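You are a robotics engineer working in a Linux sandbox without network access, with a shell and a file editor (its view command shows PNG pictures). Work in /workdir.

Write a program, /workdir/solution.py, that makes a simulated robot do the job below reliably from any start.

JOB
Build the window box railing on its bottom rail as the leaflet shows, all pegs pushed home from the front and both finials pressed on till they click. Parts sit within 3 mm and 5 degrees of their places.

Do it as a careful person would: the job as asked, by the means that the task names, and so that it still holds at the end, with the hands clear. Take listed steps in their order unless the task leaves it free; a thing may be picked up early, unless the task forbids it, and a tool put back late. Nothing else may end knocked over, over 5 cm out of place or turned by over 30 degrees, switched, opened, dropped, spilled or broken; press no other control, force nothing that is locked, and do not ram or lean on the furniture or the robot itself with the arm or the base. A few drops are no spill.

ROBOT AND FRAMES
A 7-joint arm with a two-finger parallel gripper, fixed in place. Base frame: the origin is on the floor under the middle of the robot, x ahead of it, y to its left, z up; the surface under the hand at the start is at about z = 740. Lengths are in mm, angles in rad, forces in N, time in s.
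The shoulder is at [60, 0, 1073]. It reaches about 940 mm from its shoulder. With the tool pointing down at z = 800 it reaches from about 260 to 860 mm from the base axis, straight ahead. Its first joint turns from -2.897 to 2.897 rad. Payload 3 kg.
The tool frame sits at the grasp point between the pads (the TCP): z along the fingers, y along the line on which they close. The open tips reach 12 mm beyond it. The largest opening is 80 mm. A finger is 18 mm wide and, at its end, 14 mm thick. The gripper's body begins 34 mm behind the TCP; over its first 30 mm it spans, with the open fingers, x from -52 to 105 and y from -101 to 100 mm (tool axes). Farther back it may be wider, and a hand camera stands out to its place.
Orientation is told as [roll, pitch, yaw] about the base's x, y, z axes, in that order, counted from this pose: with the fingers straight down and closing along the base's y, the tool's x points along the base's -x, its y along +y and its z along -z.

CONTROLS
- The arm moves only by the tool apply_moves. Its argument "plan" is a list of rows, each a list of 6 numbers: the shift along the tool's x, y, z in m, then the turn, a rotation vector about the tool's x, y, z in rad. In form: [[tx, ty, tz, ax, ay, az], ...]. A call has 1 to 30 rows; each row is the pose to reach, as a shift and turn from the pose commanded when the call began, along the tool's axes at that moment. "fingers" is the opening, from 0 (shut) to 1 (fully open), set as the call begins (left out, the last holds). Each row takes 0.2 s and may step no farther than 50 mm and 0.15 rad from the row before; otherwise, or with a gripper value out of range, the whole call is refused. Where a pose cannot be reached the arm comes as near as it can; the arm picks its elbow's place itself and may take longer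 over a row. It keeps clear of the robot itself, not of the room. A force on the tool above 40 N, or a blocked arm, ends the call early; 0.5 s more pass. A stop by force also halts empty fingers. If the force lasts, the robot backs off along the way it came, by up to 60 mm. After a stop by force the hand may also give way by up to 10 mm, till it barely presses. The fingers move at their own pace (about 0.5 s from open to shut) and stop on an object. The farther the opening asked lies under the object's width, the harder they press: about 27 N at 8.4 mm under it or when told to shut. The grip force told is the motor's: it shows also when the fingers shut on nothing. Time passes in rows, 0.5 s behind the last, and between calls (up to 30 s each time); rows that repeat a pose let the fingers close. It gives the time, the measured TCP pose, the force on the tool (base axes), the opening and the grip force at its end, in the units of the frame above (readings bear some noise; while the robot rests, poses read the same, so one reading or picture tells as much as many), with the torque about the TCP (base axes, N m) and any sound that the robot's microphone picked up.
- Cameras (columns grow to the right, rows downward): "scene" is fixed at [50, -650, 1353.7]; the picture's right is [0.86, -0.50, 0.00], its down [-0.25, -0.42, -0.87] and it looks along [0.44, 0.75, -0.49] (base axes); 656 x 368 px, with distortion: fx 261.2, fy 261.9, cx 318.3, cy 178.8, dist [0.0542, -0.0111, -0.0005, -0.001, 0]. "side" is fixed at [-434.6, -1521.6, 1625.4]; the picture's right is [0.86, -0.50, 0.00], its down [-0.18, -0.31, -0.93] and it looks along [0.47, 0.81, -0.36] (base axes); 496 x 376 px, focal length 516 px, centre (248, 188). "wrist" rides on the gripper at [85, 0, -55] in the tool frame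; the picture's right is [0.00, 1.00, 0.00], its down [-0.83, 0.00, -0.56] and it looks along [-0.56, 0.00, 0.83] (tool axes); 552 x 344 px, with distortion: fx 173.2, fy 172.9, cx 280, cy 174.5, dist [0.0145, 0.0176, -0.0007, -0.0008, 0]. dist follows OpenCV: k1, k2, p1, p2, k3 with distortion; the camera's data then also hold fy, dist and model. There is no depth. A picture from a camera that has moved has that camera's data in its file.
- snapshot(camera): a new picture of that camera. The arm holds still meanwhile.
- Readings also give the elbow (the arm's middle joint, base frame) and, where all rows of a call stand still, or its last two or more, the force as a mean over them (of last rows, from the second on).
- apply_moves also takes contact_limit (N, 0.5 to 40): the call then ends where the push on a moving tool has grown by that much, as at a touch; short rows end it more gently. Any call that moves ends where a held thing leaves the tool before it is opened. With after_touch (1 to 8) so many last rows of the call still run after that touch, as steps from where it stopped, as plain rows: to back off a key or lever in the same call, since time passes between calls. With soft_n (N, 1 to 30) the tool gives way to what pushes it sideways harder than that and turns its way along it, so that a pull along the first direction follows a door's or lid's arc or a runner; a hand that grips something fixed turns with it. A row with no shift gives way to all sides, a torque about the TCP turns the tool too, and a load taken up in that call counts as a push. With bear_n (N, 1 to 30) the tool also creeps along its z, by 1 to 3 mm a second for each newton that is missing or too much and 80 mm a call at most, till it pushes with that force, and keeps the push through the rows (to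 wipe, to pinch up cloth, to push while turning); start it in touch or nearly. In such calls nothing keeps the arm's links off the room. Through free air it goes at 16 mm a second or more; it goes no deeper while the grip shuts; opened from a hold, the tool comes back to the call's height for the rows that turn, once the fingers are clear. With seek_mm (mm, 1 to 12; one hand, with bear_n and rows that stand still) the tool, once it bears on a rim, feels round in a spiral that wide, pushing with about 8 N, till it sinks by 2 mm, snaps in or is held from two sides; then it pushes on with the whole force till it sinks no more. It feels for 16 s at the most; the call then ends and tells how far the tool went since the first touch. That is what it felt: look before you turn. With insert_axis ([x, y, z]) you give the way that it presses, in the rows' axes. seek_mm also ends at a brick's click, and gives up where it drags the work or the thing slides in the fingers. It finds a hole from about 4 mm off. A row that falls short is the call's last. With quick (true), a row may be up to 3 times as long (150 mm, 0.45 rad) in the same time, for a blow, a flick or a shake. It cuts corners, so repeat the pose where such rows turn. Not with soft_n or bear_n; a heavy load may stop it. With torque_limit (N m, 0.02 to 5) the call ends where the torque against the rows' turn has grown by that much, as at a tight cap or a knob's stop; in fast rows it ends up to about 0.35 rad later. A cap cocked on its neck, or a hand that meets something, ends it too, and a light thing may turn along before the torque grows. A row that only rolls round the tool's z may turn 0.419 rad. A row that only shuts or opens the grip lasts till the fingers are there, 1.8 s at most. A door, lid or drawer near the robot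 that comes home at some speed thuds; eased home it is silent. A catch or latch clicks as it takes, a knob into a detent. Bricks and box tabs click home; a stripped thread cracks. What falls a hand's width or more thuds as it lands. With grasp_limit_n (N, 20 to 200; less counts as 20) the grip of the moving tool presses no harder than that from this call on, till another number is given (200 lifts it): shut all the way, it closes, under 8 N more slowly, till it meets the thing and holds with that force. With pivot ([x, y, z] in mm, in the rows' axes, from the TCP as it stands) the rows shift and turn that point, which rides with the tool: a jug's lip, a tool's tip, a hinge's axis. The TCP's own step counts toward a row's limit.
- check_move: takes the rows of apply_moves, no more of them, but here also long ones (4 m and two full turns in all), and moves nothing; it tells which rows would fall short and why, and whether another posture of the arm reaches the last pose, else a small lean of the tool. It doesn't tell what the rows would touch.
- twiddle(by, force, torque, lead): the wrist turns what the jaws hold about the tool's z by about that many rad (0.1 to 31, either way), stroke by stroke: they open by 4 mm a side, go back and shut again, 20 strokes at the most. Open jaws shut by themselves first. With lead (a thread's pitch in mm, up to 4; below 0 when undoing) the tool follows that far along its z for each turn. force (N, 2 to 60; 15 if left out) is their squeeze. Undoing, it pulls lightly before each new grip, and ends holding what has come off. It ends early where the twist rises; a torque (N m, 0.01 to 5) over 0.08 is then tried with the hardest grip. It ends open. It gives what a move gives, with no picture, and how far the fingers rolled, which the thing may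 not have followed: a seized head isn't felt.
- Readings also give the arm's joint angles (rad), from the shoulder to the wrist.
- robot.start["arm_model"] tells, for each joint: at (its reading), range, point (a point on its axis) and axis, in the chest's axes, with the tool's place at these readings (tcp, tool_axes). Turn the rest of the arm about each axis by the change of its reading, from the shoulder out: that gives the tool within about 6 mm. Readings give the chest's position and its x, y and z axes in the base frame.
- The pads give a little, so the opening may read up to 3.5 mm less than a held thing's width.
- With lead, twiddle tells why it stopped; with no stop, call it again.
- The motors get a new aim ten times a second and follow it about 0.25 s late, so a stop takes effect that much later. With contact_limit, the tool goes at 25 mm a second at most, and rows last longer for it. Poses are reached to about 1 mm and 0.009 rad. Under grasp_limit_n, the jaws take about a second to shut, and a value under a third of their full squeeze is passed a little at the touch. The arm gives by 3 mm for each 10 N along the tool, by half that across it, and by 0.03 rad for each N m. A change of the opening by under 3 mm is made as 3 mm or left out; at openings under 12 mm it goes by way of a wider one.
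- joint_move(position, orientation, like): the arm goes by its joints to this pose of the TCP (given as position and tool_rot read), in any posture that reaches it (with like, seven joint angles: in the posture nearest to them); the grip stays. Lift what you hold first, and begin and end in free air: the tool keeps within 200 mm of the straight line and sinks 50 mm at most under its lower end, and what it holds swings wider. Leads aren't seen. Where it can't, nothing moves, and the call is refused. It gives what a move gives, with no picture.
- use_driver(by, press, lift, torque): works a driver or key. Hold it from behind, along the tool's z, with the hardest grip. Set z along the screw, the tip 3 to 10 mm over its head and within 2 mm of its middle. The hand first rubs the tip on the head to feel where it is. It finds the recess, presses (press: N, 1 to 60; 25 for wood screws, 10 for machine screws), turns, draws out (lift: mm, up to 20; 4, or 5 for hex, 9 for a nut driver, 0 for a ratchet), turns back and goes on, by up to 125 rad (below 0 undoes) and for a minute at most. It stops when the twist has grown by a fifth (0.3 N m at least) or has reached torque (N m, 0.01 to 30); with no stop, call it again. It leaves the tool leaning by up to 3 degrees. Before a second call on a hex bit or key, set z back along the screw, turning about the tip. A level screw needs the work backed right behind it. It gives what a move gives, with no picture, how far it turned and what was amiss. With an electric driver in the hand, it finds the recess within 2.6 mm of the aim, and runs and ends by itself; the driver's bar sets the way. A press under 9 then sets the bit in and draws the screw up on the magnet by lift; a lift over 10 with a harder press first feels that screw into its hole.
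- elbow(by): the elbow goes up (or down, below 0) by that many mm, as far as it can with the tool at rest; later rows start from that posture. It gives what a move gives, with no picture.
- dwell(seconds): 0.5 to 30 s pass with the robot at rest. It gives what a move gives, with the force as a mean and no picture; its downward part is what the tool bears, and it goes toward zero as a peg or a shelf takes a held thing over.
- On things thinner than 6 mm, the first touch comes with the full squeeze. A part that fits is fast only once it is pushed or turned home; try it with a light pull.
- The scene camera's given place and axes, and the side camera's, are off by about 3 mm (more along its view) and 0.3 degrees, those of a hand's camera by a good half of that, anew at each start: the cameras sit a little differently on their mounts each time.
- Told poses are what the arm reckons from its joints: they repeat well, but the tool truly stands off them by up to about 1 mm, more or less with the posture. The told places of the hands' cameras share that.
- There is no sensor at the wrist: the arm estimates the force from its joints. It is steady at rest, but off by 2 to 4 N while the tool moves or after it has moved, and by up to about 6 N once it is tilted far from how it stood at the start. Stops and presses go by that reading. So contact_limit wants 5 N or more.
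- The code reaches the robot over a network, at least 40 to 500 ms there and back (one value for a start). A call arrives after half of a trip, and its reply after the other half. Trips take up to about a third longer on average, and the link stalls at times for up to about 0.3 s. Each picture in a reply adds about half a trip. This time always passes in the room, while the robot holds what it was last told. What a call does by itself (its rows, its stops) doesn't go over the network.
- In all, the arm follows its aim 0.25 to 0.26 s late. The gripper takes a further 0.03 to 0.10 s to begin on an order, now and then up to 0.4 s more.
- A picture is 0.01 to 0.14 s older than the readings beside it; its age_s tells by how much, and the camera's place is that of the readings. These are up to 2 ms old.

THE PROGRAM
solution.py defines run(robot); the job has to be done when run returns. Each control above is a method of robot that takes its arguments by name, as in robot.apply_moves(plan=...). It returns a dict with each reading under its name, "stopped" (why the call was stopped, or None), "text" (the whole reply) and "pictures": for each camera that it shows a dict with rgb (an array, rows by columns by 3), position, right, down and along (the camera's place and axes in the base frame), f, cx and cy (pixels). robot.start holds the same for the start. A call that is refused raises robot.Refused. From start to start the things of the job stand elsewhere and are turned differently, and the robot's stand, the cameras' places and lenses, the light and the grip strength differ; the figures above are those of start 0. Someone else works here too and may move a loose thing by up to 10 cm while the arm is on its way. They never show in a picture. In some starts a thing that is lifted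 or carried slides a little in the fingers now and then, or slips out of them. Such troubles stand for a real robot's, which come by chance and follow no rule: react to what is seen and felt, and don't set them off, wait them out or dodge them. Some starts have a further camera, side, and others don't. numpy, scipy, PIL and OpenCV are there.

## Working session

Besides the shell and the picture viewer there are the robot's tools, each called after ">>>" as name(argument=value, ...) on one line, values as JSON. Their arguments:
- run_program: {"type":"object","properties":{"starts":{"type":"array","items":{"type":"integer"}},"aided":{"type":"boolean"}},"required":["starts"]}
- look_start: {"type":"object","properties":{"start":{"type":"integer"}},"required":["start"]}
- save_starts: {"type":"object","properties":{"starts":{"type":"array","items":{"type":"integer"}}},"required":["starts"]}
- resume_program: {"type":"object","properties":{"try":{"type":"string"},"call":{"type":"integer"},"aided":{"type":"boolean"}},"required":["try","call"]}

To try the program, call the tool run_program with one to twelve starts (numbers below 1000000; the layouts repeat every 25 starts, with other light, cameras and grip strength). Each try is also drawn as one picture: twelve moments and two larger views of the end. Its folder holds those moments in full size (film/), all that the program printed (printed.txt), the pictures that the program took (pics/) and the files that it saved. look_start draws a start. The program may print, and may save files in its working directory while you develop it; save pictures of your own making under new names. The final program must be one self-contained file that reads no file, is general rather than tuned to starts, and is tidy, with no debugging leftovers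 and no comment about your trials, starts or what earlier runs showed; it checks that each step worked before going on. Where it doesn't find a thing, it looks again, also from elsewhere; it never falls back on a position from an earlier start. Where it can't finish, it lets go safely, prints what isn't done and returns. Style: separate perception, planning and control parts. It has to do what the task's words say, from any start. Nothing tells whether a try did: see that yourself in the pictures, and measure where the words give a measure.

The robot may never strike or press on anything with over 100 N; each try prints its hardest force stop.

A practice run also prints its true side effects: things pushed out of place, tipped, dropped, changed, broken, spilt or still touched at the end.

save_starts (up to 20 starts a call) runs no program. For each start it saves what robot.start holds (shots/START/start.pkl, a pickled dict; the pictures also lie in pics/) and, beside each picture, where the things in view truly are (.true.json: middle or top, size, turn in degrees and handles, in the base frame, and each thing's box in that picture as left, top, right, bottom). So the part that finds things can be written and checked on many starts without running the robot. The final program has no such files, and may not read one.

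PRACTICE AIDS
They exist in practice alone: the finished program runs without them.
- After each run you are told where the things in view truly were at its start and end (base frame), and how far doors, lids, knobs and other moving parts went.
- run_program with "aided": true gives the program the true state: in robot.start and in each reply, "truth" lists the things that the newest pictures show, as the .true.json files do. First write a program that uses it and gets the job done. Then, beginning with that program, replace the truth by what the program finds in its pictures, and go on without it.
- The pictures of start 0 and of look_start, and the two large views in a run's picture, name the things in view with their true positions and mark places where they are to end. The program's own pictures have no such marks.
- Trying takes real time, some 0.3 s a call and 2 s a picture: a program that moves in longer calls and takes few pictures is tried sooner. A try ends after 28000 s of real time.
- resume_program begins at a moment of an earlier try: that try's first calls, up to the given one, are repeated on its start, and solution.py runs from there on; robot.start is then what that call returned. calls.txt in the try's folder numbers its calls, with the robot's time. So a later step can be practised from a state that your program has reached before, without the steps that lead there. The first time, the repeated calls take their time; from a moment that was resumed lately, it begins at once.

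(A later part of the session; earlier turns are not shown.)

```bash
cd /workdir; cat src/e_control.py
```

```text
# ======================================================================================
# CONTROL
# ======================================================================================

BENCH_HEIGHT = 740.0

# Viewpoints: the point looked at, and the camera's distance, elevation and azimuth in degrees.
SURVEY = (((-60, 310, 0), 400, 75, 0), ((-80, 100, 0), 400, 65, 70), ((-60, -260, 0), 380, 68, 75),
          ((170, -320, 0), 390, 70, 55), ((130, -320, 0), 380, 65, 0), ((-130, -300, 0), 350, 85, 0),
          ((110, -330, 0), 390, 72, -65), ((-90, -200, 0), 390, 65, -70), ((-60, 0, 0), 360, 78, 0))
CLOSE_SEARCH = (((-200, 330, 0), 290, 80, 20), ((120, 330, 0), 380, 72, 0), ((60, 120, 0), 370, 86, -70),
                ((60, -120, 0), 370, 86, 70), ((-80, 130, 20), 290, 55, 0), ((-80, -110, 20), 290, 55, 0),
                ((-200, -120, 0), 290, 88, 0), ((-70, -330, 0), 250, 60, 20), ((-160, -340, 0), 260, 75, -50),
                ((170, -340, 0), 280, 80, 25))
INSPECTION = (((-20, -170, 150), 270, 35, 20), ((-20, 0, 140), 300, 40, 0), ((-20, 170, 150), 270, 40, 15))

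# Where to try when a part misses a mouth, in steps across and along the line the fingers close on.
HOPS = ((0, 0), (1, 0), (-1, 0), (0, 1), (0, -1), (2, 0), (-2, 0), (1, 1), (-1, -1), (1, -1), (-1, 1), (3, 0), (-3, 0))
TOUCH = 8.0          # the push that counts as a touch, in N
EMPTY = 3.5          # the fingers hold nothing when they shut further than this
HOME = 2.0           # how far from its place a part may be found
STRAYED = 0.3        # how far a joint may be from where a route would have it
ROUNDS = 16          # how many moves and setbacks one seat may take


class Setback(Exception):
    """Something did not go as planned; the robot can look again and try anew."""


class Refusal(Setback):
    """The robot would not make a move."""


class Arm:
    """The robot's controls and readings, told in the bench's frame."""

    def __init__(self, robot):
        self.robot, self.reading = robot, robot.start
        self.frame, self.mount = np.eye(4), np.eye(4)
        self.aim = self.tool     # the pose that the arm was last told to hold
        self.clicks, self.traits = 0, []

    @property
    def tool(self):
        rotation = Rotation.from_euler("xyz", self.reading["tool_rot"]).as_matrix()
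        return inverse(self.frame) @ pose(rotation, self.reading["position"]) @ TOOL_DOWN

    @property
    def joints(self):
        return np.array(self.reading["joint angles"])

    @property
    def opening(self):
        return self.reading["gripper_width"]

    @property
    def slant(self):
        """The angle from the tool's z toward its x that points most nearly down."""
        return np.arctan2(-self.tool[2, 0], -self.tool[2, 2])

    def reframe(self, frame):
        self.frame, self.aim = self.frame @ frame, inverse(frame) @ self.aim

    def command(self, control, **arguments):
        """Run a control; True if it ran to its end."""
        try:
            self.reading = control(**arguments)
        except self.robot.Refused as refusal:
            raise Refusal(f"a move was refused: {refusal}") from None
        self.clicks += any(sound in str(self.reading.get("heard")) for sound in ("snap", "click"))
        return not self.reading["stopped"]

    def slide(self, target, step, **limits):
        """Go straight to a pose in rows of a given length; True unless something stops the tool."""
        distance, angle = apart(self.aim, target)
        count = 1 + int(max(distance / step, angle / 0.12))
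        for poses in np.array_split(between(self.aim, target, np.arange(1, count + 1) / count), 1 + count // 31):
            rows = to_twist(inverse(self.aim) @ poses) * np.repeat([1e-3, 1], 3)
            if not self.command(self.robot.apply_moves, plan=rows.tolist(), **limits):
                line = between(self.aim, poses[-1], np.linspace(0, 1, 400))
                distance, angle = apart(self.tool, line)
                self.aim = line[np.argmin(distance + 30 * angle)] if distance.min() < 4 else self.tool
                if "left the tool" in self.reading["stopped"]:
                    raise Setback("the part has slipped out")
                return False
            self.aim = poses[-1]
        return True

    def go(self, target, step=30.0):
        """Go straight through free air."""
        if not self.slide(target, step) or apart(self.tool, target)[0] > 12:
            raise Setback(f"the arm was stopped: {self.reading['stopped']}")

    def edge_in(self, target, distance=30.0):
        """Go straight to a pose, and the last of the way so warily that a touch does no harm."""
        before, length = self.aim, apart(self.aim, target)[0]
        if length > distance + 8:
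            self.go(between(before, target, 1 - distance / length), 22.0)
        for _ in range(6):
            left = apart(self.tool, target)[0]
            if self.slide(target, 5.0, contact_limit=1.5 * TOUCH):
                return
            if left - apart(self.tool, target)[0] < 1:
                break
        self.go(between(self.aim, before, 0.5), 8.0)
        raise Setback("something is in the way")

    def line_up(self, target):
        """Go to a pose, and make up for it if the arm sags or has drifted."""
        self.go(target, 12.0)
        if apart(self.tool, target)[0] > 1.0:
            self.go(moved(self.aim, (target - self.tool)[:3, 3] * 0.8))

    def feel(self, target, way, force, beyond=0.0):
        """Go along a way till level with a pose, or till a push bars it; gives how far short the tool stops.

        The arm sometimes feels a push where there is none, so only one that lasts counts.
        """
        short = (target - self.tool)[:3, 3] @ way
        end = moved(self.aim, (short + beyond) * way)
        for attempt in range(8):
            arrived = self.slide(end, 3.0, contact_limit=force)
            before, short = short, (target - self.tool)[:3, 3] @ way
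            if arrived or short < 0.3 or (attempt and before - short < 0.8):
                break
        return short

    def swing(self, tool, joints):
        """Go by the joints to a posture."""
        told = self.frame @ tool
        orientation = Rotation.from_matrix((told @ TOOL_DOWN)[:3, :3]).as_euler("xyz")
        arrived = self.command(self.robot.joint_move, position=told[:3, 3].tolist(),
                               orientation=orientation.tolist(), like=joints.tolist())
        self.aim = tool if arrived else self.tool
        if not arrived:
            raise Setback(f"the arm was stopped: {self.reading['stopped']}")

    def set_fingers(self, opening):
        self.command(self.robot.apply_moves, plan=[[0.0] * 6], fingers=float(np.clip(opening / WIDEST, 0, 1)))

    def view_of(self, picture):
        self.traits.append(camera_traits(picture["rgb"]))
        hand = [Body(HAND_BODY, self.tool)] + [Body(FINGER, jaw) for jaw in jaws(self.tool, self.opening)]
        view = View(picture, hand, np.median(self.traits[:12], 0))
        view.pose = inverse(self.frame) @ view.pose @ self.mount
        return view

    def look(self):
        return self.view_of(self.robot.snapshot(camera="wrist")["pictures"]["wrist"])


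class Builder:
    """Carries out the leaflet's steps, checking each one."""

    def __init__(self, robot):
        self.arm = Arm(robot)
        self.random = np.random.default_rng(1)
        self.scene = Scene(self.random)
        self.planner = None
        self.held, self.grip = None, None   # the part in the fingers, and its pose in the tool's frame
        self.width, self.slant = 0.0, 0.0   # its width there, and the tool's slant when it was last seen
        self.filled = {}          # the part that is home in each seat
        self.pressed = set()      # the seats whose parts have been pressed home
        self.disputed = []        # places where a close view did not show what the survey had found
        self.close_views = []     # such views, for the next survey

    # ---- getting about

    def move_frame(self, bench, views=()):
        """Adopt a better pose of the bench, given in the present frame."""
        self.arm.reframe(bench)
        for view in views:
            view.reframe(bench)
        self.planner = Planner(Kinematics(self.arm.robot.start, self.arm.frame), self.scene.parts, self.random)

    def travel(self, tool, joints):
        """Take the hand, with what it holds, clear of everything to a pose in a posture near the one given."""
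        arm, planner = self.arm, self.planner
        if not planner.in_line(arm.joints, tool, joints):
            for stride in (0.8, 0.8, 0.8, 0.55, 0.55, 0.4):
                postures = planner.route(arm.joints, planner.posture(tool, joints), arm.opening, self.held, self.grip, stride)
                if postures is not None and self.follow(postures):
                    break
            else:
                raise Setback("there is no free way for the arm")
        if self.held:
            arm.edge_in(tool)
        else:
            arm.go(tool, 22.0)

    def follow(self, postures):
        """Go along a route; False if the robot refuses a part of it, or takes another posture on the way."""
        frames = self.planner.arm.forward(postures)
        if apart(self.arm.tool, frames[0])[0] > 5:
            self.arm.go(frames[0])
        try:
            for before, posture, frame in zip(postures, postures[1:], frames[1:]):
                if abs(self.arm.joints - before).max() > STRAYED:
                    return False
                self.arm.swing(frame, posture)
        except Refusal:
            return False
        return True

    # ---- looking

    def views_from(self, viewpoints):
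        """Pictures from those of some viewpoints that the empty hand can get to."""
        views = []
        for spot in viewpoints:
            if vantage := self.planner.vantage(*spot, self.arm.joints):
                with suppress(Setback):
                    self.travel(vantage.tool, vantage.joints)
                    if self.arm.opening < WIDEST - 5:
                        self.arm.set_fingers(WIDEST)
                    views.append(self.arm.look())
        if not views:
            raise Setback("the camera cannot get a view")
        return views

    def find_bench(self):
        """Find the bench, calibrate the wrist camera on it and find the things on it."""
        pictures = self.arm.robot.start["pictures"]
        first, views = [self.arm.view_of(pictures["wrist"]), View(pictures["scene"])], []
        for _ in range(3):
            self.move_frame(locate_bench(first + views[::4], BENCH_HEIGHT, self.random)[0])
            views = self.views_from(SURVEY)
            found, _ = Backdrop(views, []).best_poses(np.eye(4)[None], *bench_pattern(self.random, 600, 12),
                                                      np.array([60, 60, 0, 0, 0, 0.12]), self.random)
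            self.move_frame(found[0], views)
            bench, self.arm.mount, match = calibrate(views, FIXED)
            self.move_frame(bench)
            if match > 0.55:
                return self.take_stock(views)
            for view in views:
                view.reframe(inverse(self.arm.frame))
            self.move_frame(inverse(self.arm.frame))
            self.arm.mount = np.eye(4)
        raise Setback("the bottom rail is not found")

    def take_stock(self, views):
        """Find all the parts in some views of the whole bench, and look more closely for any that are not seen."""
        self.scene.update(views)
        if any(map(self.scene.missing, KINDS)):
            self.scene.update(views + self.views_from(CLOSE_SEARCH))
        for seat, part in list(self.filled.items()):
            if part not in self.scene.parts:
                del self.filled[seat]

    def survey(self):
        close_views, self.close_views = self.close_views, []
        self.take_stock(self.views_from(SURVEY) + close_views)

    def check(self, part):
        """See where a part is: from where the hand stands or, failing that, from two more sides."""
        if not self.scene.confirm(part, [self.arm.look()], widely=False):
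            spots = [(part.pose[:3, 3], 210, 55, azimuth) for azimuth in (-30, 30)]
            if not self.scene.confirm(part, self.views_from(spots)):
                self.scene.parts.remove(part)
                raise Setback(f"the {part.kind.name} is not where it should be")

    def recheck(self, part):
        """Look at a part just before taking it; one that a second survey found at the same place is trusted."""
        view, spot = self.arm.look(), part.pose[:3, 3]
        if self.scene.confirm(part, [view]):
            if part.kind is POST:
                self.scene.tell_ends(part, view)
        elif all(np.linalg.norm(spot - other) > 4 for other in self.disputed):
            self.disputed.append(spot)
            self.close_views = [view]
            self.scene.parts.remove(part)
            raise Setback(f"the {part.kind.name} is not where it was")

    # ---- handling

    def pick(self, transfer):
        """Take a part up; False if it lies otherwise than was planned for."""
        arm, part, hold, planned = self.arm, transfer.part, transfer.pick, transfer.part.pose
        grasp = inverse(planned) @ hold.tool
        arm.set_fingers(self.planner.opening(hold.tool, hold.width, part))
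        self.travel(hold.tool @ shift(z=-STAND_OFF), hold.joints)
        self.recheck(part)
        distance, angle = apart(planned, part.pose)
        if distance > 4 or angle > 0.1:
            return False
        tool = part.pose @ grasp
        arm.line_up(tool @ shift(z=-26))
        if arm.feel(tool, tool[:3, 2], TOUCH) > 2.5:
            self.let_go(arm.opening)
            raise Setback(f"the fingers met something at the {part.kind.name}")
        arm.set_fingers(0)
        if -4 < arm.opening - hold.width < 2:
            grasp = grasp @ from_twist(to_twist(inverse(tool) @ arm.tool) * [1, 0, 1, 0, 1, 0])
        elif transfer.seat is None and 6 < arm.opening < hold.width:
            grasp = settled_grasp(part.kind, grasp, arm.opening)
        else:
            self.let_go(max(hold.width, arm.opening) + 8)
            raise Setback(f"the fingers missed the {part.kind.name}")
        self.held, self.grip, self.width, self.slant = part, inverse(grasp), arm.opening + PAD_GIVE, arm.slant
        arm.go(moved(arm.aim, transfer.lift), 8.0)
        return True

    def let_go(self, opening):
        """Open the fingers and draw them back."""
        self.arm.set_fingers(opening)
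        self.held = None
        self.arm.go(self.arm.aim @ shift(z=-STAND_OFF), 10.0)

    def check_grip(self):
        """See whether the held part has slid in the fingers, and if so raise it again; True if it has not."""
        arm, part, narrowing = self.arm, self.held, self.width - PAD_GIVE - self.arm.opening
        if abs(narrowing) > 3:
            self.width = arm.opening + PAD_GIVE
            raise Setback(f"the {part.kind.name} has slipped")
        slants = np.linspace(arm.slant, self.slant, 1 + int(abs(arm.slant - self.slant) / 0.25))
        part.pose = believed = arm.tool @ self.grip
        self.scene.in_hand(part, arm.tool, arm.look(), slants, 0.12 if narrowing > 0.45 else 0.25)
        self.grip, self.slant = inverse(arm.tool) @ part.pose, arm.slant
        if part.pose is not believed:
            arm.go(moved(arm.aim, max((believed - part.pose)[2, 3], 0.0) * Z), 8.0)
        return part.pose is believed

    def bring(self, seat, joints):
        """Carry the held part to the mouth of a seat; gives the pose that the part is to be let go at."""
        for _ in range(3):
            put = self.planner.put(self.held, self.grip, self.width, seat, joints)
            if put is None:
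                break
            goal, joints = put.tool @ self.grip, put.joints
            self.travel(moved(put.tool, seat.travel), put.joints)
            if not seat.depth or self.check_grip():
                return goal
        raise Setback(f"the {self.held.kind.name} cannot be put in with this grip")

    def insert(self, seat, goal):
        """Feel for a seat's mouth with the held part and push it in; gives how far short of the goal it stops."""
        arm, stroke, beyond = self.arm, seat.depth - seat.short, 0.0 if seat.short else 3.0
        across, back = unit(cross(arm.tool[:3, 1], seat.way)), seat.travel
        for hop in seat.catch * np.array(HOPS) @ [across, cross(seat.way, across)]:
            tool = moved(goal, hop) @ inverse(self.grip)
            arm.line_up(moved(tool, back))
            short = arm.feel(tool, seat.way, TOUCH, beyond)
            if 1.5 < short < stroke - 2.5:
                short = arm.feel(tool, seat.way, seat.force, beyond)
            if short < max(5.0, 0.5 * stroke):
                return max(short, 0.0)
            back = -(max(short, stroke) + 6) * seat.way
            arm.go(moved(arm.aim, back + short * seat.way), 8.0)
        raise Setback(f"the {self.held.kind.name} does not go in")

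    def put(self, seat, joints):
        """Put the held part in a seat or on the bench, and see that it stays."""
        arm, part = self.arm, self.held
        goal, clicks = self.bring(seat, joints), arm.clicks
        if seat.depth:
            part.pose = moved(goal, -self.insert(seat, goal) * seat.way)
        else:
            arm.feel(goal @ inverse(self.grip), seat.way, TOUCH, 25.0)
            part.pose = moved(arm.tool @ self.grip, (goal - arm.tool @ self.grip)[2, 3] * Z)
        self.pressed.discard(seat)
        if seat.clicks and arm.clicks > clicks:
            self.pressed.add(seat)
        self.let_go(self.planner.opening(arm.tool, self.width, part))
        self.check(part)

    def set_down(self):
        """Put the held part on a free spot."""
        plan = self.planner.set_down(self.held, self.grip, self.width, self.arm.joints)
        if plan is None:
            raise Setback(f"there is no place for the {self.held.kind.name}")
        try:
            self.put(plan[0], plan[1].joints)
        except Setback:
            self.planner.shunned.append(plan[1].tool)
            raise

    def transfer(self, transfer):
        """Take a part to its next place; a grasp that leads to a setback is shunned from then on."""
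        hold = transfer.pick
        try:
            if self.pick(transfer):
                hold = transfer.put or hold
                self.check_grip()
                if transfer.seat:
                    self.put(transfer.seat, hold.joints)
                else:
                    self.set_down()
        except Setback:
            self.planner.shunned.append(hold.tool)
            raise

    def drag(self, drag):
        """Push a part over the bench with the shut fingertips, or bear on it and draw it."""
        arm, part, tool = self.arm, drag.part, drag.touch.tool
        self.planner.shunned.append(tool)
        arm.set_fingers(0)
        self.travel(tool @ shift(z=-STAND_OFF), drag.touch.joints)
        arm.line_up(tool @ shift(z=-26))
        if arm.feel(tool, tool[:3, 2], TOUCH, 3.0 * drag.bearing) < 5:
            arm.slide(moved(arm.aim, -1.5 * drag.bearing * Z), 3.0)
            arm.slide(moved(arm.aim, drag.stroke), 4.0, contact_limit=20.0)
            part.pose = moved(part.pose, (arm.tool - tool)[:3, 3] * [1, 1, 0])
        arm.go(arm.aim @ shift(z=-25), 8.0)
        views = self.views_from(SURVEY)
        self.scene.parts.remove(part)
        self.take_stock(views)

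    def press(self, part, seat, forces):
        """Press a part home with the shut fingertips, ever harder."""
        arm, gap = self.arm, max(seat.misfit(part)[0], 0.0)
        home = Seat(moved(seat.pose, (part.pose - seat.pose)[:3, 3] + gap * seat.way), seat.way, hover=8.0)
        hold = self.planner.press(part, home, gap, arm.joints)
        if hold is None:
            raise Setback(f"the {part.kind.name} cannot be pressed")
        start, clicks = moved(hold.tool, -(gap + home.hover) * seat.way), arm.clicks
        arm.set_fingers(0)
        self.travel(start @ shift(z=-20), hold.joints)
        arm.line_up(start)
        end = moved(arm.aim, (gap + home.hover + 20) * seat.way)
        for force in forces:
            arm.slide(end, 2.0, contact_limit=force)
            if seat.clicks and arm.clicks > clicks:
                break
        short = max((hold.tool - arm.tool)[:3, 3] @ seat.way, 0.0)
        part.pose = moved(part.pose, (gap - short) * seat.way)
        if arm.clicks > clicks or not seat.clicks:
            self.pressed.add(seat)
        arm.go(start, 8.0)
        arm.go(start @ shift(z=-STAND_OFF), 15.0)
        arm.set_fingers(40)
        self.check(part)

    def free_hand(self):
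        """Set down whatever the fingers still hold; True if they are empty then."""
        for _ in range(5):
            with suppress(Setback):
                if self.held:
                    self.arm.set_fingers(0)
                if self.held and self.arm.opening < EMPTY:
                    self.scene.parts.remove(self.held)
                    self.held = None
                if self.held:
                    self.set_down()
        return not self.held

    # ---- the job

    def advance(self, kind, seat, round_number):
        """Do the next thing toward filling a seat."""
        part = next((part for part in self.scene.parts if part.kind is kind and seat.holds(part)), None)
        if part is None:
            move = self.planner.next_move(kind, seat, round_number < ROUNDS / 2)
            if move is None:
                raise Setback(f"no {kind.name} can be brought in")
            return self.drag(move) if isinstance(move, Drag) else self.transfer(move)
        if seat.presses and seat not in self.pressed:
            return self.press(part, seat, seat.presses)
        if seat.misfit(part)[0] > HOME:
            self.press(part, seat, (18, 30, 40) if seat.presses else (15, 25))
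        if seat.misfit(part)[0] < HOME + 0.8:
            part.built, self.filled[seat] = True, part

    def inspect(self):
        """Look over what has been built, and open the seats again whose parts are not home."""
        views = self.views_from(INSPECTION)
        for seat, part in list(self.filled.items()):
            if self.scene.doubts(part, views) or (self.scene.confirm(part, views, doubt=1.0) and seat.misfit(part)[0] > HOME + 0.8):
                part.built = False
                del self.filled[seat]

    def open_seats(self):
        return [(name, kind, seat) for name, kind, seats in STEPS for seat in seats if seat not in self.filled]

    def build(self):
        self.find_bench()
        rounds = Counter()
        while self.open_seats():
            _, kind, seat = self.open_seats()[0]
            rounds[seat] += 1
            if rounds[seat] > ROUNDS:
                raise Setback(f"a {kind.name} could not be put in its place")
            try:
                self.advance(kind, seat, rounds[seat])
                if not self.open_seats():
                    self.inspect()
            except Setback:
                holding = self.held
                if not self.free_hand():
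                    raise
                if holding not in self.scene.parts:
                    self.survey()

    def leave(self):
        """Let go safely, take the hand clear, and tell what is not done."""
        with suppress(Setback):
            if self.planner and self.free_hand():
                self.views_from(SURVEY[-1:])
        undone = Counter(name for name, _, _ in self.open_seats())
        print("Not done:", ", ".join(f"{name} ({count} not in place)" for name, count in undone.items()))


def run(robot):
    builder = Builder(robot)
    try:
        builder.build()
    except Setback as setback:
        print(f"Giving up: {setback}.")
        builder.leave()
    else:
        print("The railing is built.")
```

```bash
cd /workdir; cat src/d_planning.py | head -300
```

```text
# ======================================================================================
# PLANNING
# ======================================================================================

class Kinematics:
    """The arm's forward and inverse kinematics, for whole stacks of postures at once."""

    def __init__(self, start, frame=np.eye(4)):
        model = start["arm_model"]
        chest = inverse(frame) @ pose(np.array(start["chest axes"]).T, start["chest position"])
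        self.zero = np.array(model["at"])
        self.low, self.high = np.array(model["range"]).T
        self.points = place(chest, model["point"])
        self.axes = unit(np.array(model["axis"]) @ chest[:3, :3].T)
        tool_axes = Rotation.from_matrix(np.array(model["tool_axes"]).T).as_matrix()
        self.tool = chest @ pose(tool_axes, model["tcp"])
        self.skews = np.array([cross(np.eye(3), axis) for axis in self.axes])
        self.mast, self.foot = MAST.at(chest), FOOT.at(chest)

    def chain(self, joints):
        """The tool's poses, and a point on each joint's axis with that axis."""
        angles = (np.atleast_2d(joints) - self.zero)[..., None, None]
        turns = np.eye(3) + np.sin(angles) * self.skews + (1 - np.cos(angles)) * (self.skews @ self.skews)
        frames = pose(turns, self.points - (turns @ self.points[..., None])[..., 0])
        for k in range(1, 7):
            frames[:, k] = frames[:, k - 1] @ frames[:, k]
        points = (frames[..., :3, :3] @ self.points[..., None])[..., 0] + frames[..., :3, 3]
        axes = (frames[..., :3, :3] @ self.axes[..., None])[..., 0]
        return frames[:, 6] @ self.tool, points, axes

    def forward(self, joints):
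        tools = self.chain(joints)[0]
        return tools if np.ndim(joints) > 1 else tools[0]

    def room(self, joints):
        """How far the joint nearest to the end of its range is from it."""
        return np.minimum(joints - self.low, self.high - joints).min(-1)

    def solve(self, targets, seeds, rounds=30, ease=0.0):
        """Postures near the seeds that reach the targets, and which of them do."""
        joints = np.array(np.broadcast_to(seeds, (len(targets), 7)), float)
        for count in range(rounds + 1):
            tools, points, axes = self.chain(joints)
            spin = Rotation.from_matrix(targets[:, :3, :3] @ tools[:, :3, :3].transpose(0, 2, 1))
            error = np.c_[(targets[:, :3, 3] - tools[:, :3, 3]) / 400, spin.as_rotvec()]
            if count == rounds:
                return joints, np.linalg.norm(error, axis=1) < 2e-3
            columns = np.concatenate([cross(axes, tools[:, None, :3, 3] - points) / 400, axes], 2)
            push = np.maximum(0.5 - (joints - self.low), 0) - np.maximum(0.5 - (self.high - joints), 0)
            push *= ease * (count < rounds - 5)
            error -= (columns * push[..., None]).sum(1)
            free = np.clip(np.minimum(joints - self.low, self.high - joints) / 0.3, 0.02, 1)[..., None]
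            gram = columns.transpose(0, 2, 1) @ (free * columns) + 5e-4 * np.eye(6)
            step = push + ((free * columns) @ np.linalg.solve(gram, error[..., None]))[..., 0]
            step /= np.maximum(1, abs(step).max(1, keepdims=True) / 0.45)
            joints = np.clip(joints + step, self.low, self.high)

    def seeds(self, targets):
        """For each target some postures, with the elbow up, to begin solving from."""
        first = np.array([(0, 0.2, 0, 2.0, roll, 1.2, spin) for roll in (-1.4, 0, 1.4) for spin in (-2.6, -0.8, 1.0)])
        ahead, aim = self.tool[:2, 3] - self.points[0, :2], targets[:, :2, 3] - self.points[0, :2]
        bearing = self.zero[0] + np.angle((aim @ [1, 1j]) / (ahead @ [1, 1j]))
        return first + bearing[:, None, None] * np.eye(7)[0]

    def strain(self, joints):
        """How awkward postures are: near the ends of the ranges, with the elbow swung out, or folded tight."""
        near = np.maximum(0.45 - np.minimum(joints - self.low, self.high - joints), 0)
        return (8 * (near ** 2).sum(-1) + 0.25 * joints[..., 2] ** 2 + 0.06 * joints[..., 4] ** 2
                + 2 * np.maximum(-0.5 - joints[..., 1], 0) + 2 * np.maximum(0.7 - joints[..., 3], 0)
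                + 8 * np.maximum(joints[..., 3] - 2.72, 0))

    def clearance(self, joints, obstacles, most=15.0):
        """The least gap from the forearm and wrist to some obstacles, and from the upper arm to the mast."""
        tools, points, axes = self.chain(joints)
        shoulder, elbow, wrist, neck = points[:, 1], points[:, 3], points[:, 5], tools[:, :3, 3] - 207 * tools[:, :3, 2]
        rods = ((shoulder, shoulder + 290 * axes[:, 2], 65.0), (elbow - 55 * axes[:, 3], elbow + 55 * axes[:, 3], 75.0),
                (elbow, wrist, 65.0), (wrist - 60 * axes[:, 5], wrist + 60 * axes[:, 5], 55.0), (wrist, neck, 50.0),
                (neck + 40 * tools[:, :3, 2], neck - 15 * tools[:, :3, 2], 50.0))
        upper, lower = (Boxes.rods(np.stack(starts, 1), np.stack(ends, 1), radii)
                        for starts, ends, radii in (zip(*rods[:2]), zip(*rods[2:])))
        return np.minimum(upper.clearance(self.mast, most), lower.clearance(obstacles, most))


@dataclass
class Holds(Table):
    """Grasps on a part at a given pose."""
    grasp: np.ndarray    # which of the kind's grasps
    tool: np.ndarray
    width: np.ndarray
    cost: np.ndarray
    joints: np.ndarray


@dataclass
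class Transfer:
    """A part, a seat for it, and one grasp that serves at both ends; without a seat it is only taken up."""
    part: Part
    lift: np.ndarray     # the shift that takes the part out of where it lies
    cost: float
    pick: Holds
    put: Holds = None
    seat: Seat = None


@dataclass
class Drag:
    """A part that cannot be grasped where it lies, and how the shut fingertips get it out."""
    part: Part
    stroke: np.ndarray
    cost: float
    touch: Holds
    bearing: bool        # whether they bear on its top; if not they push it from behind


STAND_OFF, LEAST_GAP, FINGER_PLAY = 50.0, 0.7, 4.5
RUN_UP = 4.0               # how far behind a part the fingertips come down to push it
FAR_AWAY = shift(z=-2000)
ROOMY, TIGHT = 22.0, 4.0    # the gap that a route should keep, and the least that it must


class Planner:
    """Finds grasps, postures and routes that keep the arm clear of everything it knows of."""

    def __init__(self, kinematics, parts, random):
        self.arm, self.parts, self.random = kinematics, parts, random
        self.shunned = []    # poses of the tool that have led to a setback
        self.fixed = FIXED_BOXES + kinematics.mast + kinematics.foot

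    def obstacles(self, but=None):
        """The bulk of everything but one part, the bench top first."""
        if not self.parts:
            return self.fixed + UNSEEN_BOXES
        return sum((part.kind.boxes.at(part.pose) for part in self.parts if part is not but), self.fixed)

    def holds(self, grasps, symmetries, frame, travel, obstacles, among=slice(None), least=LEAST_GAP, backing=0.0):
        """The grasps on a part at a pose with which the hand can come, go, and shift by travel."""
        numbers = np.arange(len(grasps))[among]
        tools = (frame @ symmetries[:, None] @ grasps.tool[numbers]).reshape(-1, 4, 4)
        numbers = np.tile(numbers, len(symmetries))
        holds = Holds(numbers, tools, grasps.width[numbers], np.full(len(tools), 8.0), np.zeros((len(tools), 7)))
        holds = holds[tools[:, 2, 2] < 0.2]
        for back, share in ((0, 0), (0, 1), (1, 0), (0, 0.5), (0.6, 0), (0.3, 0)):
            tools = moved(holds.tool, share * travel + (back > 0) * backing) @ shift(z=-back * STAND_OFF)
            gap = hand_clearance(tools, holds.width + FINGER_PLAY * (holds.width > 0), obstacles, 8.0)
            holds.cost = np.minimum(holds.cost, gap)
            holds = holds[gap > least]
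        holds.cost = 2.5 * np.exp(-holds.cost / 2) + grasps.cost[holds.grasp] / 2 + 0.6 * (1 + holds.tool[:, 2, 2])
        for tool in self.shunned if len(holds) else ():
            distance, angle = apart(tool, holds.tool)
            holds.cost += 1.5 * ((distance < 25) & (angle < 0.3))
        return holds

    def reach(self, holds, travel, obstacles):
        """The holds that the arm can take and leave again, once for each posture that does it."""
        seeds = self.arm.seeds(holds.tool)
        holds = holds[np.repeat(np.arange(len(holds)), seeds.shape[1])]
        if len(holds):
            holds.joints, solved = self.arm.solve(holds.tool, seeds.reshape(-1, 7), 24, ease=0.5)
            holds = holds[solved & (self.arm.room(holds.joints) > 0.1)]
        for offset, back in ((0, 0), (travel, 0), (0, STAND_OFF)):
            if len(holds):
                joints, solved = self.arm.solve(moved(holds.tool, offset * np.ones(3)) @ shift(z=-back), holds.joints, 5)
                holds.cost = holds.cost + self.arm.strain(joints) / 3
                holds = holds[solved & (self.arm.room(joints) > 0.08) & (self.arm.clearance(joints, obstacles) > 8)]
        return holds

    def way_out(self, part):
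        """A shift that takes a part out of where it lies without carrying anything along, or None."""
        for seat in HOLDERS.get(part.kind, []) + SEATS[part.kind]:
            if seat.holds(part):
                return -seat.way * (seat.depth + seat.hover - max(seat.misfit(part)[0], 0))
        length = part.pose[:3, np.ptp(part.shape.vertices, axis=0).argmax()]
        lifts = 40 * unit([Z, Z + length, Z - length, Z + 4 * length, Z - 4 * length])
        return next((lift for lift in lifts if self.shifts_freely(part, lift)), None)

    def shifts_freely(self, part, offset):
        """Whether a part can be shifted without being pushed into anything."""
        obstacles = self.obstacles(part)
        path = part.kind.boxes.at(pose(position=np.outer(np.linspace(0, 1, 13), offset)) @ part.pose)
        gaps = np.array([path.clearance(obstacles[k:k + 1], 3.0) for k in range(len(obstacles))])
        return (gaps.min(1) > np.minimum(gaps[:, 0], 0) - 1.5).all()

    def pair(self, picks, puts, travels, obstacles):
        """The cheapest pick and put that share a grasp and that the arm can reach, or None."""
        def cheapest(holds):
            costs = np.full(1 + max(picks.grasp.max(initial=0), puts.grasp.max(initial=0)), np.inf)
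            np.minimum.at(costs, holds.grasp, holds.cost)
            return costs

        bound, best = cheapest(picks) + cheapest(puts), None
        order = np.argsort(bound)[:np.isfinite(bound).sum()]
        for chunk in np.split(order, [8, 24, 56, 120, 250]):
            if not len(chunk) or (best and bound[chunk[0]] + 0.7 > best[0]):
                break
            pick, put = (self.reach(few_of_each(holds[np.isin(holds.grasp, chunk)]), travel, obstacles)
                         for holds, travel in zip((picks, puts), travels))
            cost = pick.cost[:, None] + put.cost + 0.12 * np.linalg.norm(pick.joints[:, None] - put.joints, axis=2)
            cost[pick.grasp[:, None] != put.grasp] = np.inf
            if cost.min(initial=np.inf) < (best[0] if best else np.inf):
                row, column = np.unravel_index(cost.argmin(), cost.shape)
                best = cost.min(), pick[row], put[column]
        return best

    def in_the_way(self, part, seat):
        """The loose parts that lie where a part has to pass on its way into a seat."""
        path = part.kind.boxes.at(between(seat.pose, seat.backed(seat.depth + seat.hover), np.linspace(0, 1, 5)))
        return [other for other in self.loose_near([seat.pose], 300)
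                if other is not part and path.clearance(other.kind.boxes.at(other.pose), 3.0).min() < 1.5]

    def seat_holds(self, part, seat, obstacles, among=slice(None)):
        among = slice(0) if seat.depth and self.in_the_way(part, seat) else among
        return self.holds(part.kind.grasps, part.kind.symmetries, seat.backed(seat.short), seat.travel, obstacles, among)

    def picks(self, part, grasps=None):
        """The holds on a part where it lies, and the shift that lifts it out."""
        lift = self.way_out(part)
        among = slice(0) if lift is None else slice(None)
        return self.holds(grasps or part.kind.grasps, part.kind.symmetries, part.pose, Z if lift is None else lift,
                          self.obstacles(part), among), lift

    def direct(self, part, seats):
        """The best way to bring a part with a single grasp to the first of some seats that allows one, or None."""
        (picks, lift), obstacles = self.picks(part), self.obstacles(part)
        for seat in seats if len(picks) else ():
            puts = self.seat_holds(part, seat, obstacles, np.unique(picks.grasp))
            if best := self.pair(picks, puts, (lift, seat.travel), obstacles):
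                return Transfer(part, lift, *best, seat)
        return None

    def stations(self, part, count=150, lasting=False, as_it_is=False):
        """Free places to set a part down in, the roomiest and nearest first; lasting ones are out of the way."""
        kind, obstacles = part.kind, self.obstacles(part)[1:]
        rests = np.array([pose(part.pose[:3, :3])] if as_it_is else kind.rests[:2 if kind is POST else 1])
        poses = random_yaws(self.random, 4000) @ rests[self.random.integers(len(rests), size=4000)]
        poses[:, :2, 3] = self.random.uniform(BENCH_LOW, (BENCH_HIGH[0], 450), (len(poses), 2))
        poses[:, 2, 3] = -(poses[:, 2, :3] @ kind.shape.vertices.T).min(1)
        gap = self.room(part, poses, obstacles + WORKROOM if lasting else obstacles)
        cost = np.linalg.norm(poses[:, :2, 3] - part.pose[:2, 3], axis=1) / 8 - gap
        free = [Seat(poses[k], hover=35.0) for k in np.argsort(cost) if gap[k] > 18][:count]
        holders = [seat for seat in HOLDERS.get(kind, [])
                   if all(np.linalg.norm((other.pose - seat.pose)[:2, 3]) > 25 for other in self.parts if other is not part)
                   and (apart(seat.pose, part.pose)[0] > 6 or seat.misfit(part)[2] > 3 * DEG)]
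        return free[:count // 2] + holders + free[count // 2:] if kind is POST else holders + free

    def by_station(self, part, seats):
        """The first half of a way to one of some seats on which the part is set down and taken anew."""
        (picks, lift), obstacles, found = self.picks(part), self.obstacles(part), []
        ends = [self.seat_holds(part, seat, obstacles) for seat in seats]
        onward = np.unique(np.concatenate([puts.grasp for puts in ends]))
        for station in self.stations(part) if len(picks) and len(onward) else ():
            puts = self.seat_holds(part, station, obstacles, np.unique(picks.grasp))
            again = self.seat_holds(part, station, obstacles, onward) if len(puts) else puts
            first = len(again) and self.pair(picks, puts, (lift, station.travel), obstacles)
            seconds = [self.pair(again, last, (station.travel, seat.travel), obstacles)
                       for seat, last in zip(seats, ends) if first]
            if any(seconds):
                cost = first[0] + min(second[0] for second in seconds if second)
                found.append(Transfer(part, lift, cost, *first[1:], station))
                if len(found) == 4:
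                    break
        return min(found, key=lambda transfer: transfer.cost, default=None)

    @contextmanager
    def imagining(self, poses):
        """Plan for a while as if some parts had other poses."""
        real = {part: part.pose for part in poses}
        for part, frame in poses.items():
            part.pose = frame
        try:
            yield
        finally:
            for part, frame in real.items():
                part.pose = frame

    def loose_near(self, frames, distance):
        """The loose parts of the kit that come within a distance of some poses, the nearest first."""
        spots = np.array(frames)[:, :3, 3]
        nearness = {part: np.linalg.norm(place(part.pose, part.shape.bounds.points)[:, None] - spots, axis=2).min()
                    for part in self.parts if not part.built and part.kind is not LEAFLET}
        return [part for part in sorted(nearness, key=nearness.get) if nearness[part] < distance]

    def take_up(self, part, grasps=None):
        """The best way just to take a part up, or None."""
        picks, lift = self.picks(part, grasps)
        best = self.best_hold(picks, lift, self.obstacles(part)) if len(picks) else None
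        return best and Transfer(part, lift, best.cost, best)

    def aside(self, part):
        """A way to get a part to where it is out of the way, or None."""
        return (self.direct(part, self.stations(part, 40, lasting=True)) or self.take_up(part)
                or (part.kind.rough and self.take_up(part, part.kind.rough)) or self.drag(part))

    def drag(self, part):
        """A way to push or draw a part that sticks in nothing to where it has more room, or None."""
        obstacles = self.obstacles(part)
        if part.kind.boxes.at(part.pose[None]).clearance(self.fixed, 3.0) < -5:
            return None
        strokes = np.concatenate([length * turns_about(Z, 24)[:, :3, 0] for length in (25, 50, 80)])
        ends = pose(position=strokes) @ part.pose
        gains = self.room(part, ends, obstacles[1:]) - self.room(part, part.pose[None], obstacles[1:])
```

```bash
cd /workdir; cat src/d_planning.py | tail -n +301
```

```text
        lengthwise = abs(unit(strokes) @ part.pose[:3, np.ptp(part.shape.vertices, axis=0).argmax()])
        order = np.argsort(self.random.normal(0, 4, len(gains)) - gains - 12 * lengthwise)
        strokes = [strokes[k] for k in order if gains[k] > 3 and self.shifts_freely(part, strokes[k])]
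        for way_of_touching in (self.from_behind, self.from_above):
            for stroke in strokes:
                holds, travel = way_of_touching(part, stroke, obstacles)
                holds = holds[hand_clearance(moved(holds.tool, travel) @ shift(z=-25), 0.0, obstacles) > 2]
                if touch := self.best_hold(holds, travel, obstacles):
                    return Drag(part, travel, touch.cost + 10, touch, way_of_touching == self.from_above)
        return None

    def from_behind(self, part, stroke, obstacles):
        """Ways to set the fingertips down behind a part, and the shift that then pushes it by a stroke."""
        way, corners = unit(stroke), place(part.pose, part.shape.bounds.points)
        grasps = touches_from_behind(np.append(part.pose[:2, 3], max(corners[:, 2].min(), 0) + 3.5), way)
        for _ in range(80):
            near = np.min([hand_clearance(grasps.tool @ shift(z=-back), 0.0, part.kind.boxes.at(part.pose))
                           for back in (0, 20)], 0) < RUN_UP
            grasps.tool[near, :3, 3] -= 3 * way
            if not near.any():
                break
        travel = stroke + RUN_UP * way
        return self.holds(grasps, np.eye(4)[None], np.eye(4), travel, obstacles, least=1.5), travel

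    def from_above(self, part, stroke, obstacles):
        """Ways to set the fingertips on top of a part, and the shift that then draws it by a stroke."""
        return self.holds(touches_from_above(top_spots(part)), np.eye(4)[None], np.eye(4), stroke, obstacles, least=2.0), stroke

    def room(self, part, poses, obstacles):
        """How much room a part would have at some poses, from obstacles and from the bench's edge."""
        corners = part.shape.bounds.vertices @ poses[:, :2, :3].transpose(0, 2, 1) + poses[:, None, :2, 3]
        rim = np.minimum(corners - BENCH_LOW, BENCH_HIGH - corners).min((1, 2))
        return np.minimum(part.kind.boxes.at(poses).clearance(obstacles, 60.0), rim + 5)

    def pick_cost(self, part):
        """The cost of the best hold on a part where it lies; infinite where there is none."""
        return getattr(self.take_up(part), "cost", np.inf)

    def seat_cost(self, part, seat):
        """The cost of the best hold on a part in a seat, with the press that follows; infinite where there is none."""
        obstacles = self.obstacles(part)
        holds = [self.best_hold(self.seat_holds(part, seat, obstacles), seat.travel, obstacles)]
        holds += [self.press(part, seat, seat.short)] if seat.presses else []
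        return sum(hold.cost if hold else np.inf for hold in holds)

    def clearing(self, part, seat, worth):
        """A way to set aside a loose part that makes another dearer to take or to put in its seat, or None."""
        for frame, cost in ((seat.pose, lambda: self.seat_cost(part, seat)), (part.pose, lambda: self.pick_cost(part))):
            before = cost()
            for other in self.loose_near([frame], 140) if before > worth else ():
                with self.imagining({} if other is part else {other: FAR_AWAY}):
                    gain = min(before, 99) - cost()
                if gain > worth and (transfer := self.aside(other)):
                    return transfer
        return None

    def in_good_time(self, part, seat):
        """A way to set aside a loose part that would be hard to take once another is in its seat, or None."""
        def cost(other, gone, built):
            with self.imagining(dict.fromkeys(gone, FAR_AWAY) | ({part: seat.pose} if built else {})):
                return self.pick_cost(other)

        near = self.loose_near([seat.pose], 140 + np.ptp(part.shape.vertices[:, 1]) / 2)
        for other in (other for other in near if other is not part):
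            rest = [loose for loose in self.loose_near([other.pose], np.inf) if loose is not other]
            fellows = [loose for loose in rest if loose.kind is part.kind]
            harder = (cost(other, rest, True) >= max(3, cost(other, rest, False) + 1.5)
                      or cost(other, fellows, True) > max(3, cost(other, fellows, False) + 1.5))
            if harder and (transfer := self.aside(other)):
                return transfer
        return None

    def next_move(self, kind, seat, with_foresight=True):
        """What to move next so that a part of a kind gets to a seat: a Transfer, a Drag or None."""
        def cheapest(way):
            return min(filter(None, map(way, loose)), key=lambda transfer: transfer.cost, default=None)

        loose = [part for part in self.parts if part.kind is kind and not part.built]
        if best := cheapest(lambda part: self.direct(part, [seat])):
            return with_foresight and (self.clearing(best.part, seat, 2.5) or self.in_good_time(best.part, seat)) or best
        return (cheapest(lambda part: next(filter(None, map(self.aside, self.in_the_way(part, seat))), None))
                or cheapest(lambda part: self.clearing(part, seat, 20.0)) or cheapest(lambda part: self.by_station(part, [seat]))
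                or cheapest(lambda part: self.clearing(part, seat, 0.2)) or cheapest(self.aside))

    def best_hold(self, holds, travel, obstacles, joints=None):
        """The cheapest of some holds, for an arm that may come from a given posture, or None."""
        for batch in np.split(np.argsort(holds.cost), [30, 100]):
            if len(found := self.reach(holds[batch[::1 + len(batch) // 200]], travel, obstacles)):
                way = 0 if joints is None else np.linalg.norm(found.joints - joints, axis=1)
                return found[np.argmin(found.cost + 0.15 * way)]
        return None

    def put(self, part, grip, width, seat, joints):
        """How to bring a part to a seat with the grip that the hand has on it, or None."""
        grasp, obstacles = Grasps(inverse(grip)[None], np.array([width]), np.zeros(1)), self.obstacles(part)
        holds = self.holds(grasp, part.kind.symmetries, seat.backed(seat.short), seat.travel, obstacles, least=-1.0)
        return self.best_hold(holds, seat.travel, obstacles, joints)

    def set_down(self, part, grip, width, joints):
        """A free place for the part in the hand and how to bring it there, or None."""
        for lasting, as_it_is in ((True, False), (False, False), (False, True)):
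            for station in self.stations(part, 60, lasting, as_it_is):
                if not station.depth and (put := self.put(part, grip, width, station, joints)):
                    return station, put
        return None

    def press(self, part, seat, distance, joints=None):
        """How to press a part home over a distance with the shut fingertips, or None."""
        obstacles, symmetries = self.obstacles(part), part.kind.symmetries[::-(-len(part.kind.symmetries) // 18)]
        travel = -(distance + seat.hover) * seat.way
        holds = self.holds(part.kind.presses, symmetries, seat.pose, travel, obstacles, backing=travel)
        return self.best_hold(holds, travel, obstacles, joints)

    def vantage(self, target, distance, elevation, azimuth, joints):
        """A posture from which the wrist camera looks at a point about as asked, or None."""
        changes = np.array(list(itertools.product((0, 40, 80), (0, -10, 10, -20), (0, -15, 15, -35, 35))))
        tools = np.array([viewpoint(target, *(change + (distance, elevation, azimuth))) for change in changes])
        blank = np.zeros(len(tools), int)
        holds = Holds(blank, tools, blank, abs(changes) @ (0.012, 0.04, 0.03), np.zeros((len(tools), 7)))
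        obstacles = self.obstacles()
        return self.best_hold(holds[hand_clearance(tools, WIDEST, obstacles, 25.0) > 20], np.zeros(3), obstacles, joints)

    def opening(self, tool, width, part):
        """How wide to open round a part: wide enough to be sure of it, as far as there is room."""
        openings = width + np.arange(14, FINGER_PLAY - 0.1, -0.5)
        frames, obstacles = between(tool, tool @ shift(z=-30), np.linspace(0, 1, 4)), self.obstacles(part)
        gaps = np.array([min(FINGER_BOXES.at(jaw).clearance(obstacles[1:]).min() for jaw in jaws(frames, opening))
                         for opening in openings])
        return openings[np.argmax(np.minimum(gaps, (openings - width) / 3))]

    def posture(self, tool, near):
        return self.arm.solve(tool[None], near, 10)[0][0]

    def in_line(self, start, tool, joints):
        """Whether a pose is so near that the arm can go straight to it, in the posture that it has."""
        distance, angle = apart(self.arm.forward(start), tool)
        return distance < 14 and angle < 0.12 and abs(self.posture(tool, joints) - start).max() < 0.5

    def route(self, start, goal, opening, held=None, grip=None, stride=0.8):
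        """A way between two postures: straight out, by the joints through some postures, and straight in.

        Gives those postures, none farther than stride from the one before, or None. The empty hand
        keeps well above the bench; a part is carried low, and over the open bench if it can be.
        """
        obstacles = self.obstacles(held)

        def gaps(frames, most):
            gap = hand_clearance(frames, opening, obstacles, most)
            return np.minimum(gap, held.kind.boxes.at(frames @ grip).clearance(obstacles, most)) if held else gap

        def tightness(postures):
            gap = gaps(self.arm.forward(postures), ROOMY) * (self.arm.clearance(postures, obstacles) > 8)
            return np.where(gap > TIGHT, 6 * ((ROOMY - gap) / (ROOMY - TIGHT)) ** 2, np.inf)

        def risk(spots):
            off = np.linalg.norm(spots[:, :2] - np.clip(spots[:, :2], *OPEN_BENCH), axis=1)
            return 1 + (spots[:, 2] / 100 + off / 50 if held else np.maximum(220 - spots[:, 2], 0) / 50)

        def further_costs(first, second):
            paths = np.linspace(nodes[first - 1], nodes[second - 1], 16, axis=1)
            return tightness(paths.reshape(-1, 7)).reshape(len(paths), -1).max(1)

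        (outs, out_costs), (ins, in_costs) = (self.exits(end, gaps, risk, obstacles) for end in (start, goal))
        nodes = np.concatenate([outs, self.waypoints(start, goal), ins])
        spots, tight = self.arm.forward(nodes)[:, :3, 3], tightness(nodes)
        risks, turns = risk(spots), abs(nodes[:, None] - nodes).max(2)
        lengths = np.linalg.norm(spots[:, None] - spots, axis=2) / 500 + turns / 3 + 0.15
        costs = np.where(turns < stride, lengths * np.add.outer(risks, risks) / 2 + np.add.outer(tight, tight) / 4, np.inf)
        costs = np.pad(costs, 1, constant_values=np.inf)
        costs[0, 1:1 + len(outs)], costs[-1 - len(ins):-1, -1] = out_costs, in_costs
        way = cheapest_way(np.minimum(costs, costs.T), further_costs)
        return None if way is None else nodes[way - 1]

    def exits(self, joints, gaps, risk, obstacles):
        """A posture and those on the straight ways out of it, as far as each is free, with their costs."""
        tool, found = self.arm.forward(joints), [(joints, 0.01)]
        outward = unit((tool[:3, 3] - self.arm.points[0]) * [1, 1, 0])
        for way in unit([Z, 2 * Z - tool[:3, 2], Z - tool[:3, 2], Z - X, Z + X, 0.3 * Z - tool[:3, 2], 0.6 * Z + outward]):
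            frames = pose(position=np.outer(np.arange(0, 400, 8.0), way)) @ tool
            postures, solved = self.arm.solve(frames, joints, 14)
            gap, arm_gap = gaps(frames, 15.0), self.arm.clearance(postures, obstacles)
            free = np.cumprod(solved & (self.arm.room(postures) > min(0.05, self.arm.room(joints) - 0.01))
                              & (gap > min(gap[0], 3.0) - 0.7) & (arm_gap > min(arm_gap[0], 8.0) - 8))
            costs = np.cumsum(risk(frames[:, :3, 3]) / 60 + np.exp(-gap.clip(0) / 3))
            found += list(zip(postures, costs))[3:free.sum():4 if way[2] == 1 else 6]
        return map(np.array, zip(*found))

    def waypoints(self, start, goal):
        """Postures scattered round the way between two: some by their joints, most by the tool's place."""
        count = 160 + int(50 * abs(goal - start).max())
        share = self.random.uniform(-0.08, 1.08, (count, 1)).clip(0, 1)
        postures, ends = start + share * (goal - start), self.arm.forward([start, goal])[:, :3, 3]
        frames = self.arm.forward(postures)
        righting = cross(frames[:, :3, 2], -Z) * self.random.uniform(-1, 1, (count, 1)).clip(0)
        spots = ends[0] + share * (ends[1] - ends[0]) + self.random.normal((-40, 0, 0), (70, 35, 0), (count, 3))
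        spots[:, 2] = self.random.triangular(60, ends[:, 2].mean().clip(100, 400), 480, count)
        placed, _ = self.arm.solve(pose((turn(righting) @ frames)[:, :3, :3], spots), postures, 12)
        raised = postures[::2] + self.random.normal((0, -0.3, 0, -0.15, 0, 0, 0), 0.18, postures[::2].shape)
        postures = np.concatenate([placed, raised])
        return postures[self.arm.room(postures) > 0.06]


def cheapest_way(costs, further_costs):
    """The nodes on the cheapest way from the first to the last in a graph, without those two, or None.

    The edges between the inner nodes have further costs, which are worked out only where they matter.
    """
    unknown = np.pad(np.ones(np.subtract(costs.shape, 2), bool), 1)
    for _ in range(40):
        (out, back), before = dijkstra(costs, indices=[0, len(costs) - 1], return_predecessors=True)
        through = np.where(unknown, out[:, None] + costs + back, np.inf).ravel()
        if through.min() > out[-1] + 1e-6 or np.isinf(out[-1]):
            break
        first, second = np.unravel_index(np.argsort(through)[:min(60, np.isfinite(through).sum())], costs.shape)
        costs[first, second] = costs[second, first] = costs[first, second] + further_costs(first, second)
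        unknown[first, second] = unknown[second, first] = False
    out, before = dijkstra(np.where(unknown, np.inf, costs), indices=0, return_predecessors=True)
    way = [before[-1]]
    while way[0] > 0:
        way.insert(0, before[way[0]])
    return np.array(way[1:]) if np.isfinite(out[-1]) else None


def top_spots(part):
    """Points on top of a part that a fingertip could bear on, the highest and most central first."""
    length = part.shape.bounds.vertices.max(0) * np.eye(3)[np.ptp(part.shape.vertices, axis=0).argmax()]
    middles = place(part.pose, np.outer([0, -0.35, 0.35, -0.7, 0.7], length))
    spots = np.array([middle + (300 - cast([part], middle + 300 * Z, -Z[None])[0][0]) * Z for middle in middles])
    return spots[spots[:, 2] > spots[:, 2].max() - 2.5]


def few_of_each(holds, count=5):
    """The cheapest few holds for each grasp."""
    holds = holds[np.lexsort((holds.cost, holds.grasp))]
    return holds[np.arange(len(holds)) - np.searchsorted(holds.grasp, holds.grasp) < count]


def settled_grasp(kind, grasp, opening):
    """The grasp that a rough one has become, told by the opening that the fingers have stopped at."""
    fitting = kind.grasps.tool[abs(kind.grasps.width - PAD_GIVE - opening) < 2.2]
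    if not len(fitting):
        return grasp
    tools = (kind.symmetries[:, None] @ fitting).reshape(-1, 4, 4)
    distance, angle = apart(grasp, tools)
    return tools[np.argmin(distance + 40 * angle)]


def viewpoint(target, distance, elevation, azimuth):
    """The tool's pose from which the wrist camera looks at a point; at azimuth 0 it looks to the back."""
    tilt = turn(azimuth * DEG * Z) @ turn((elevation - 56) * DEG * Y) @ TOOL_DOWN
    camera = tilt @ CAMERA
    return moved(tilt, np.array(target) - camera[:3, 3] - distance * camera[:3, 2])
```

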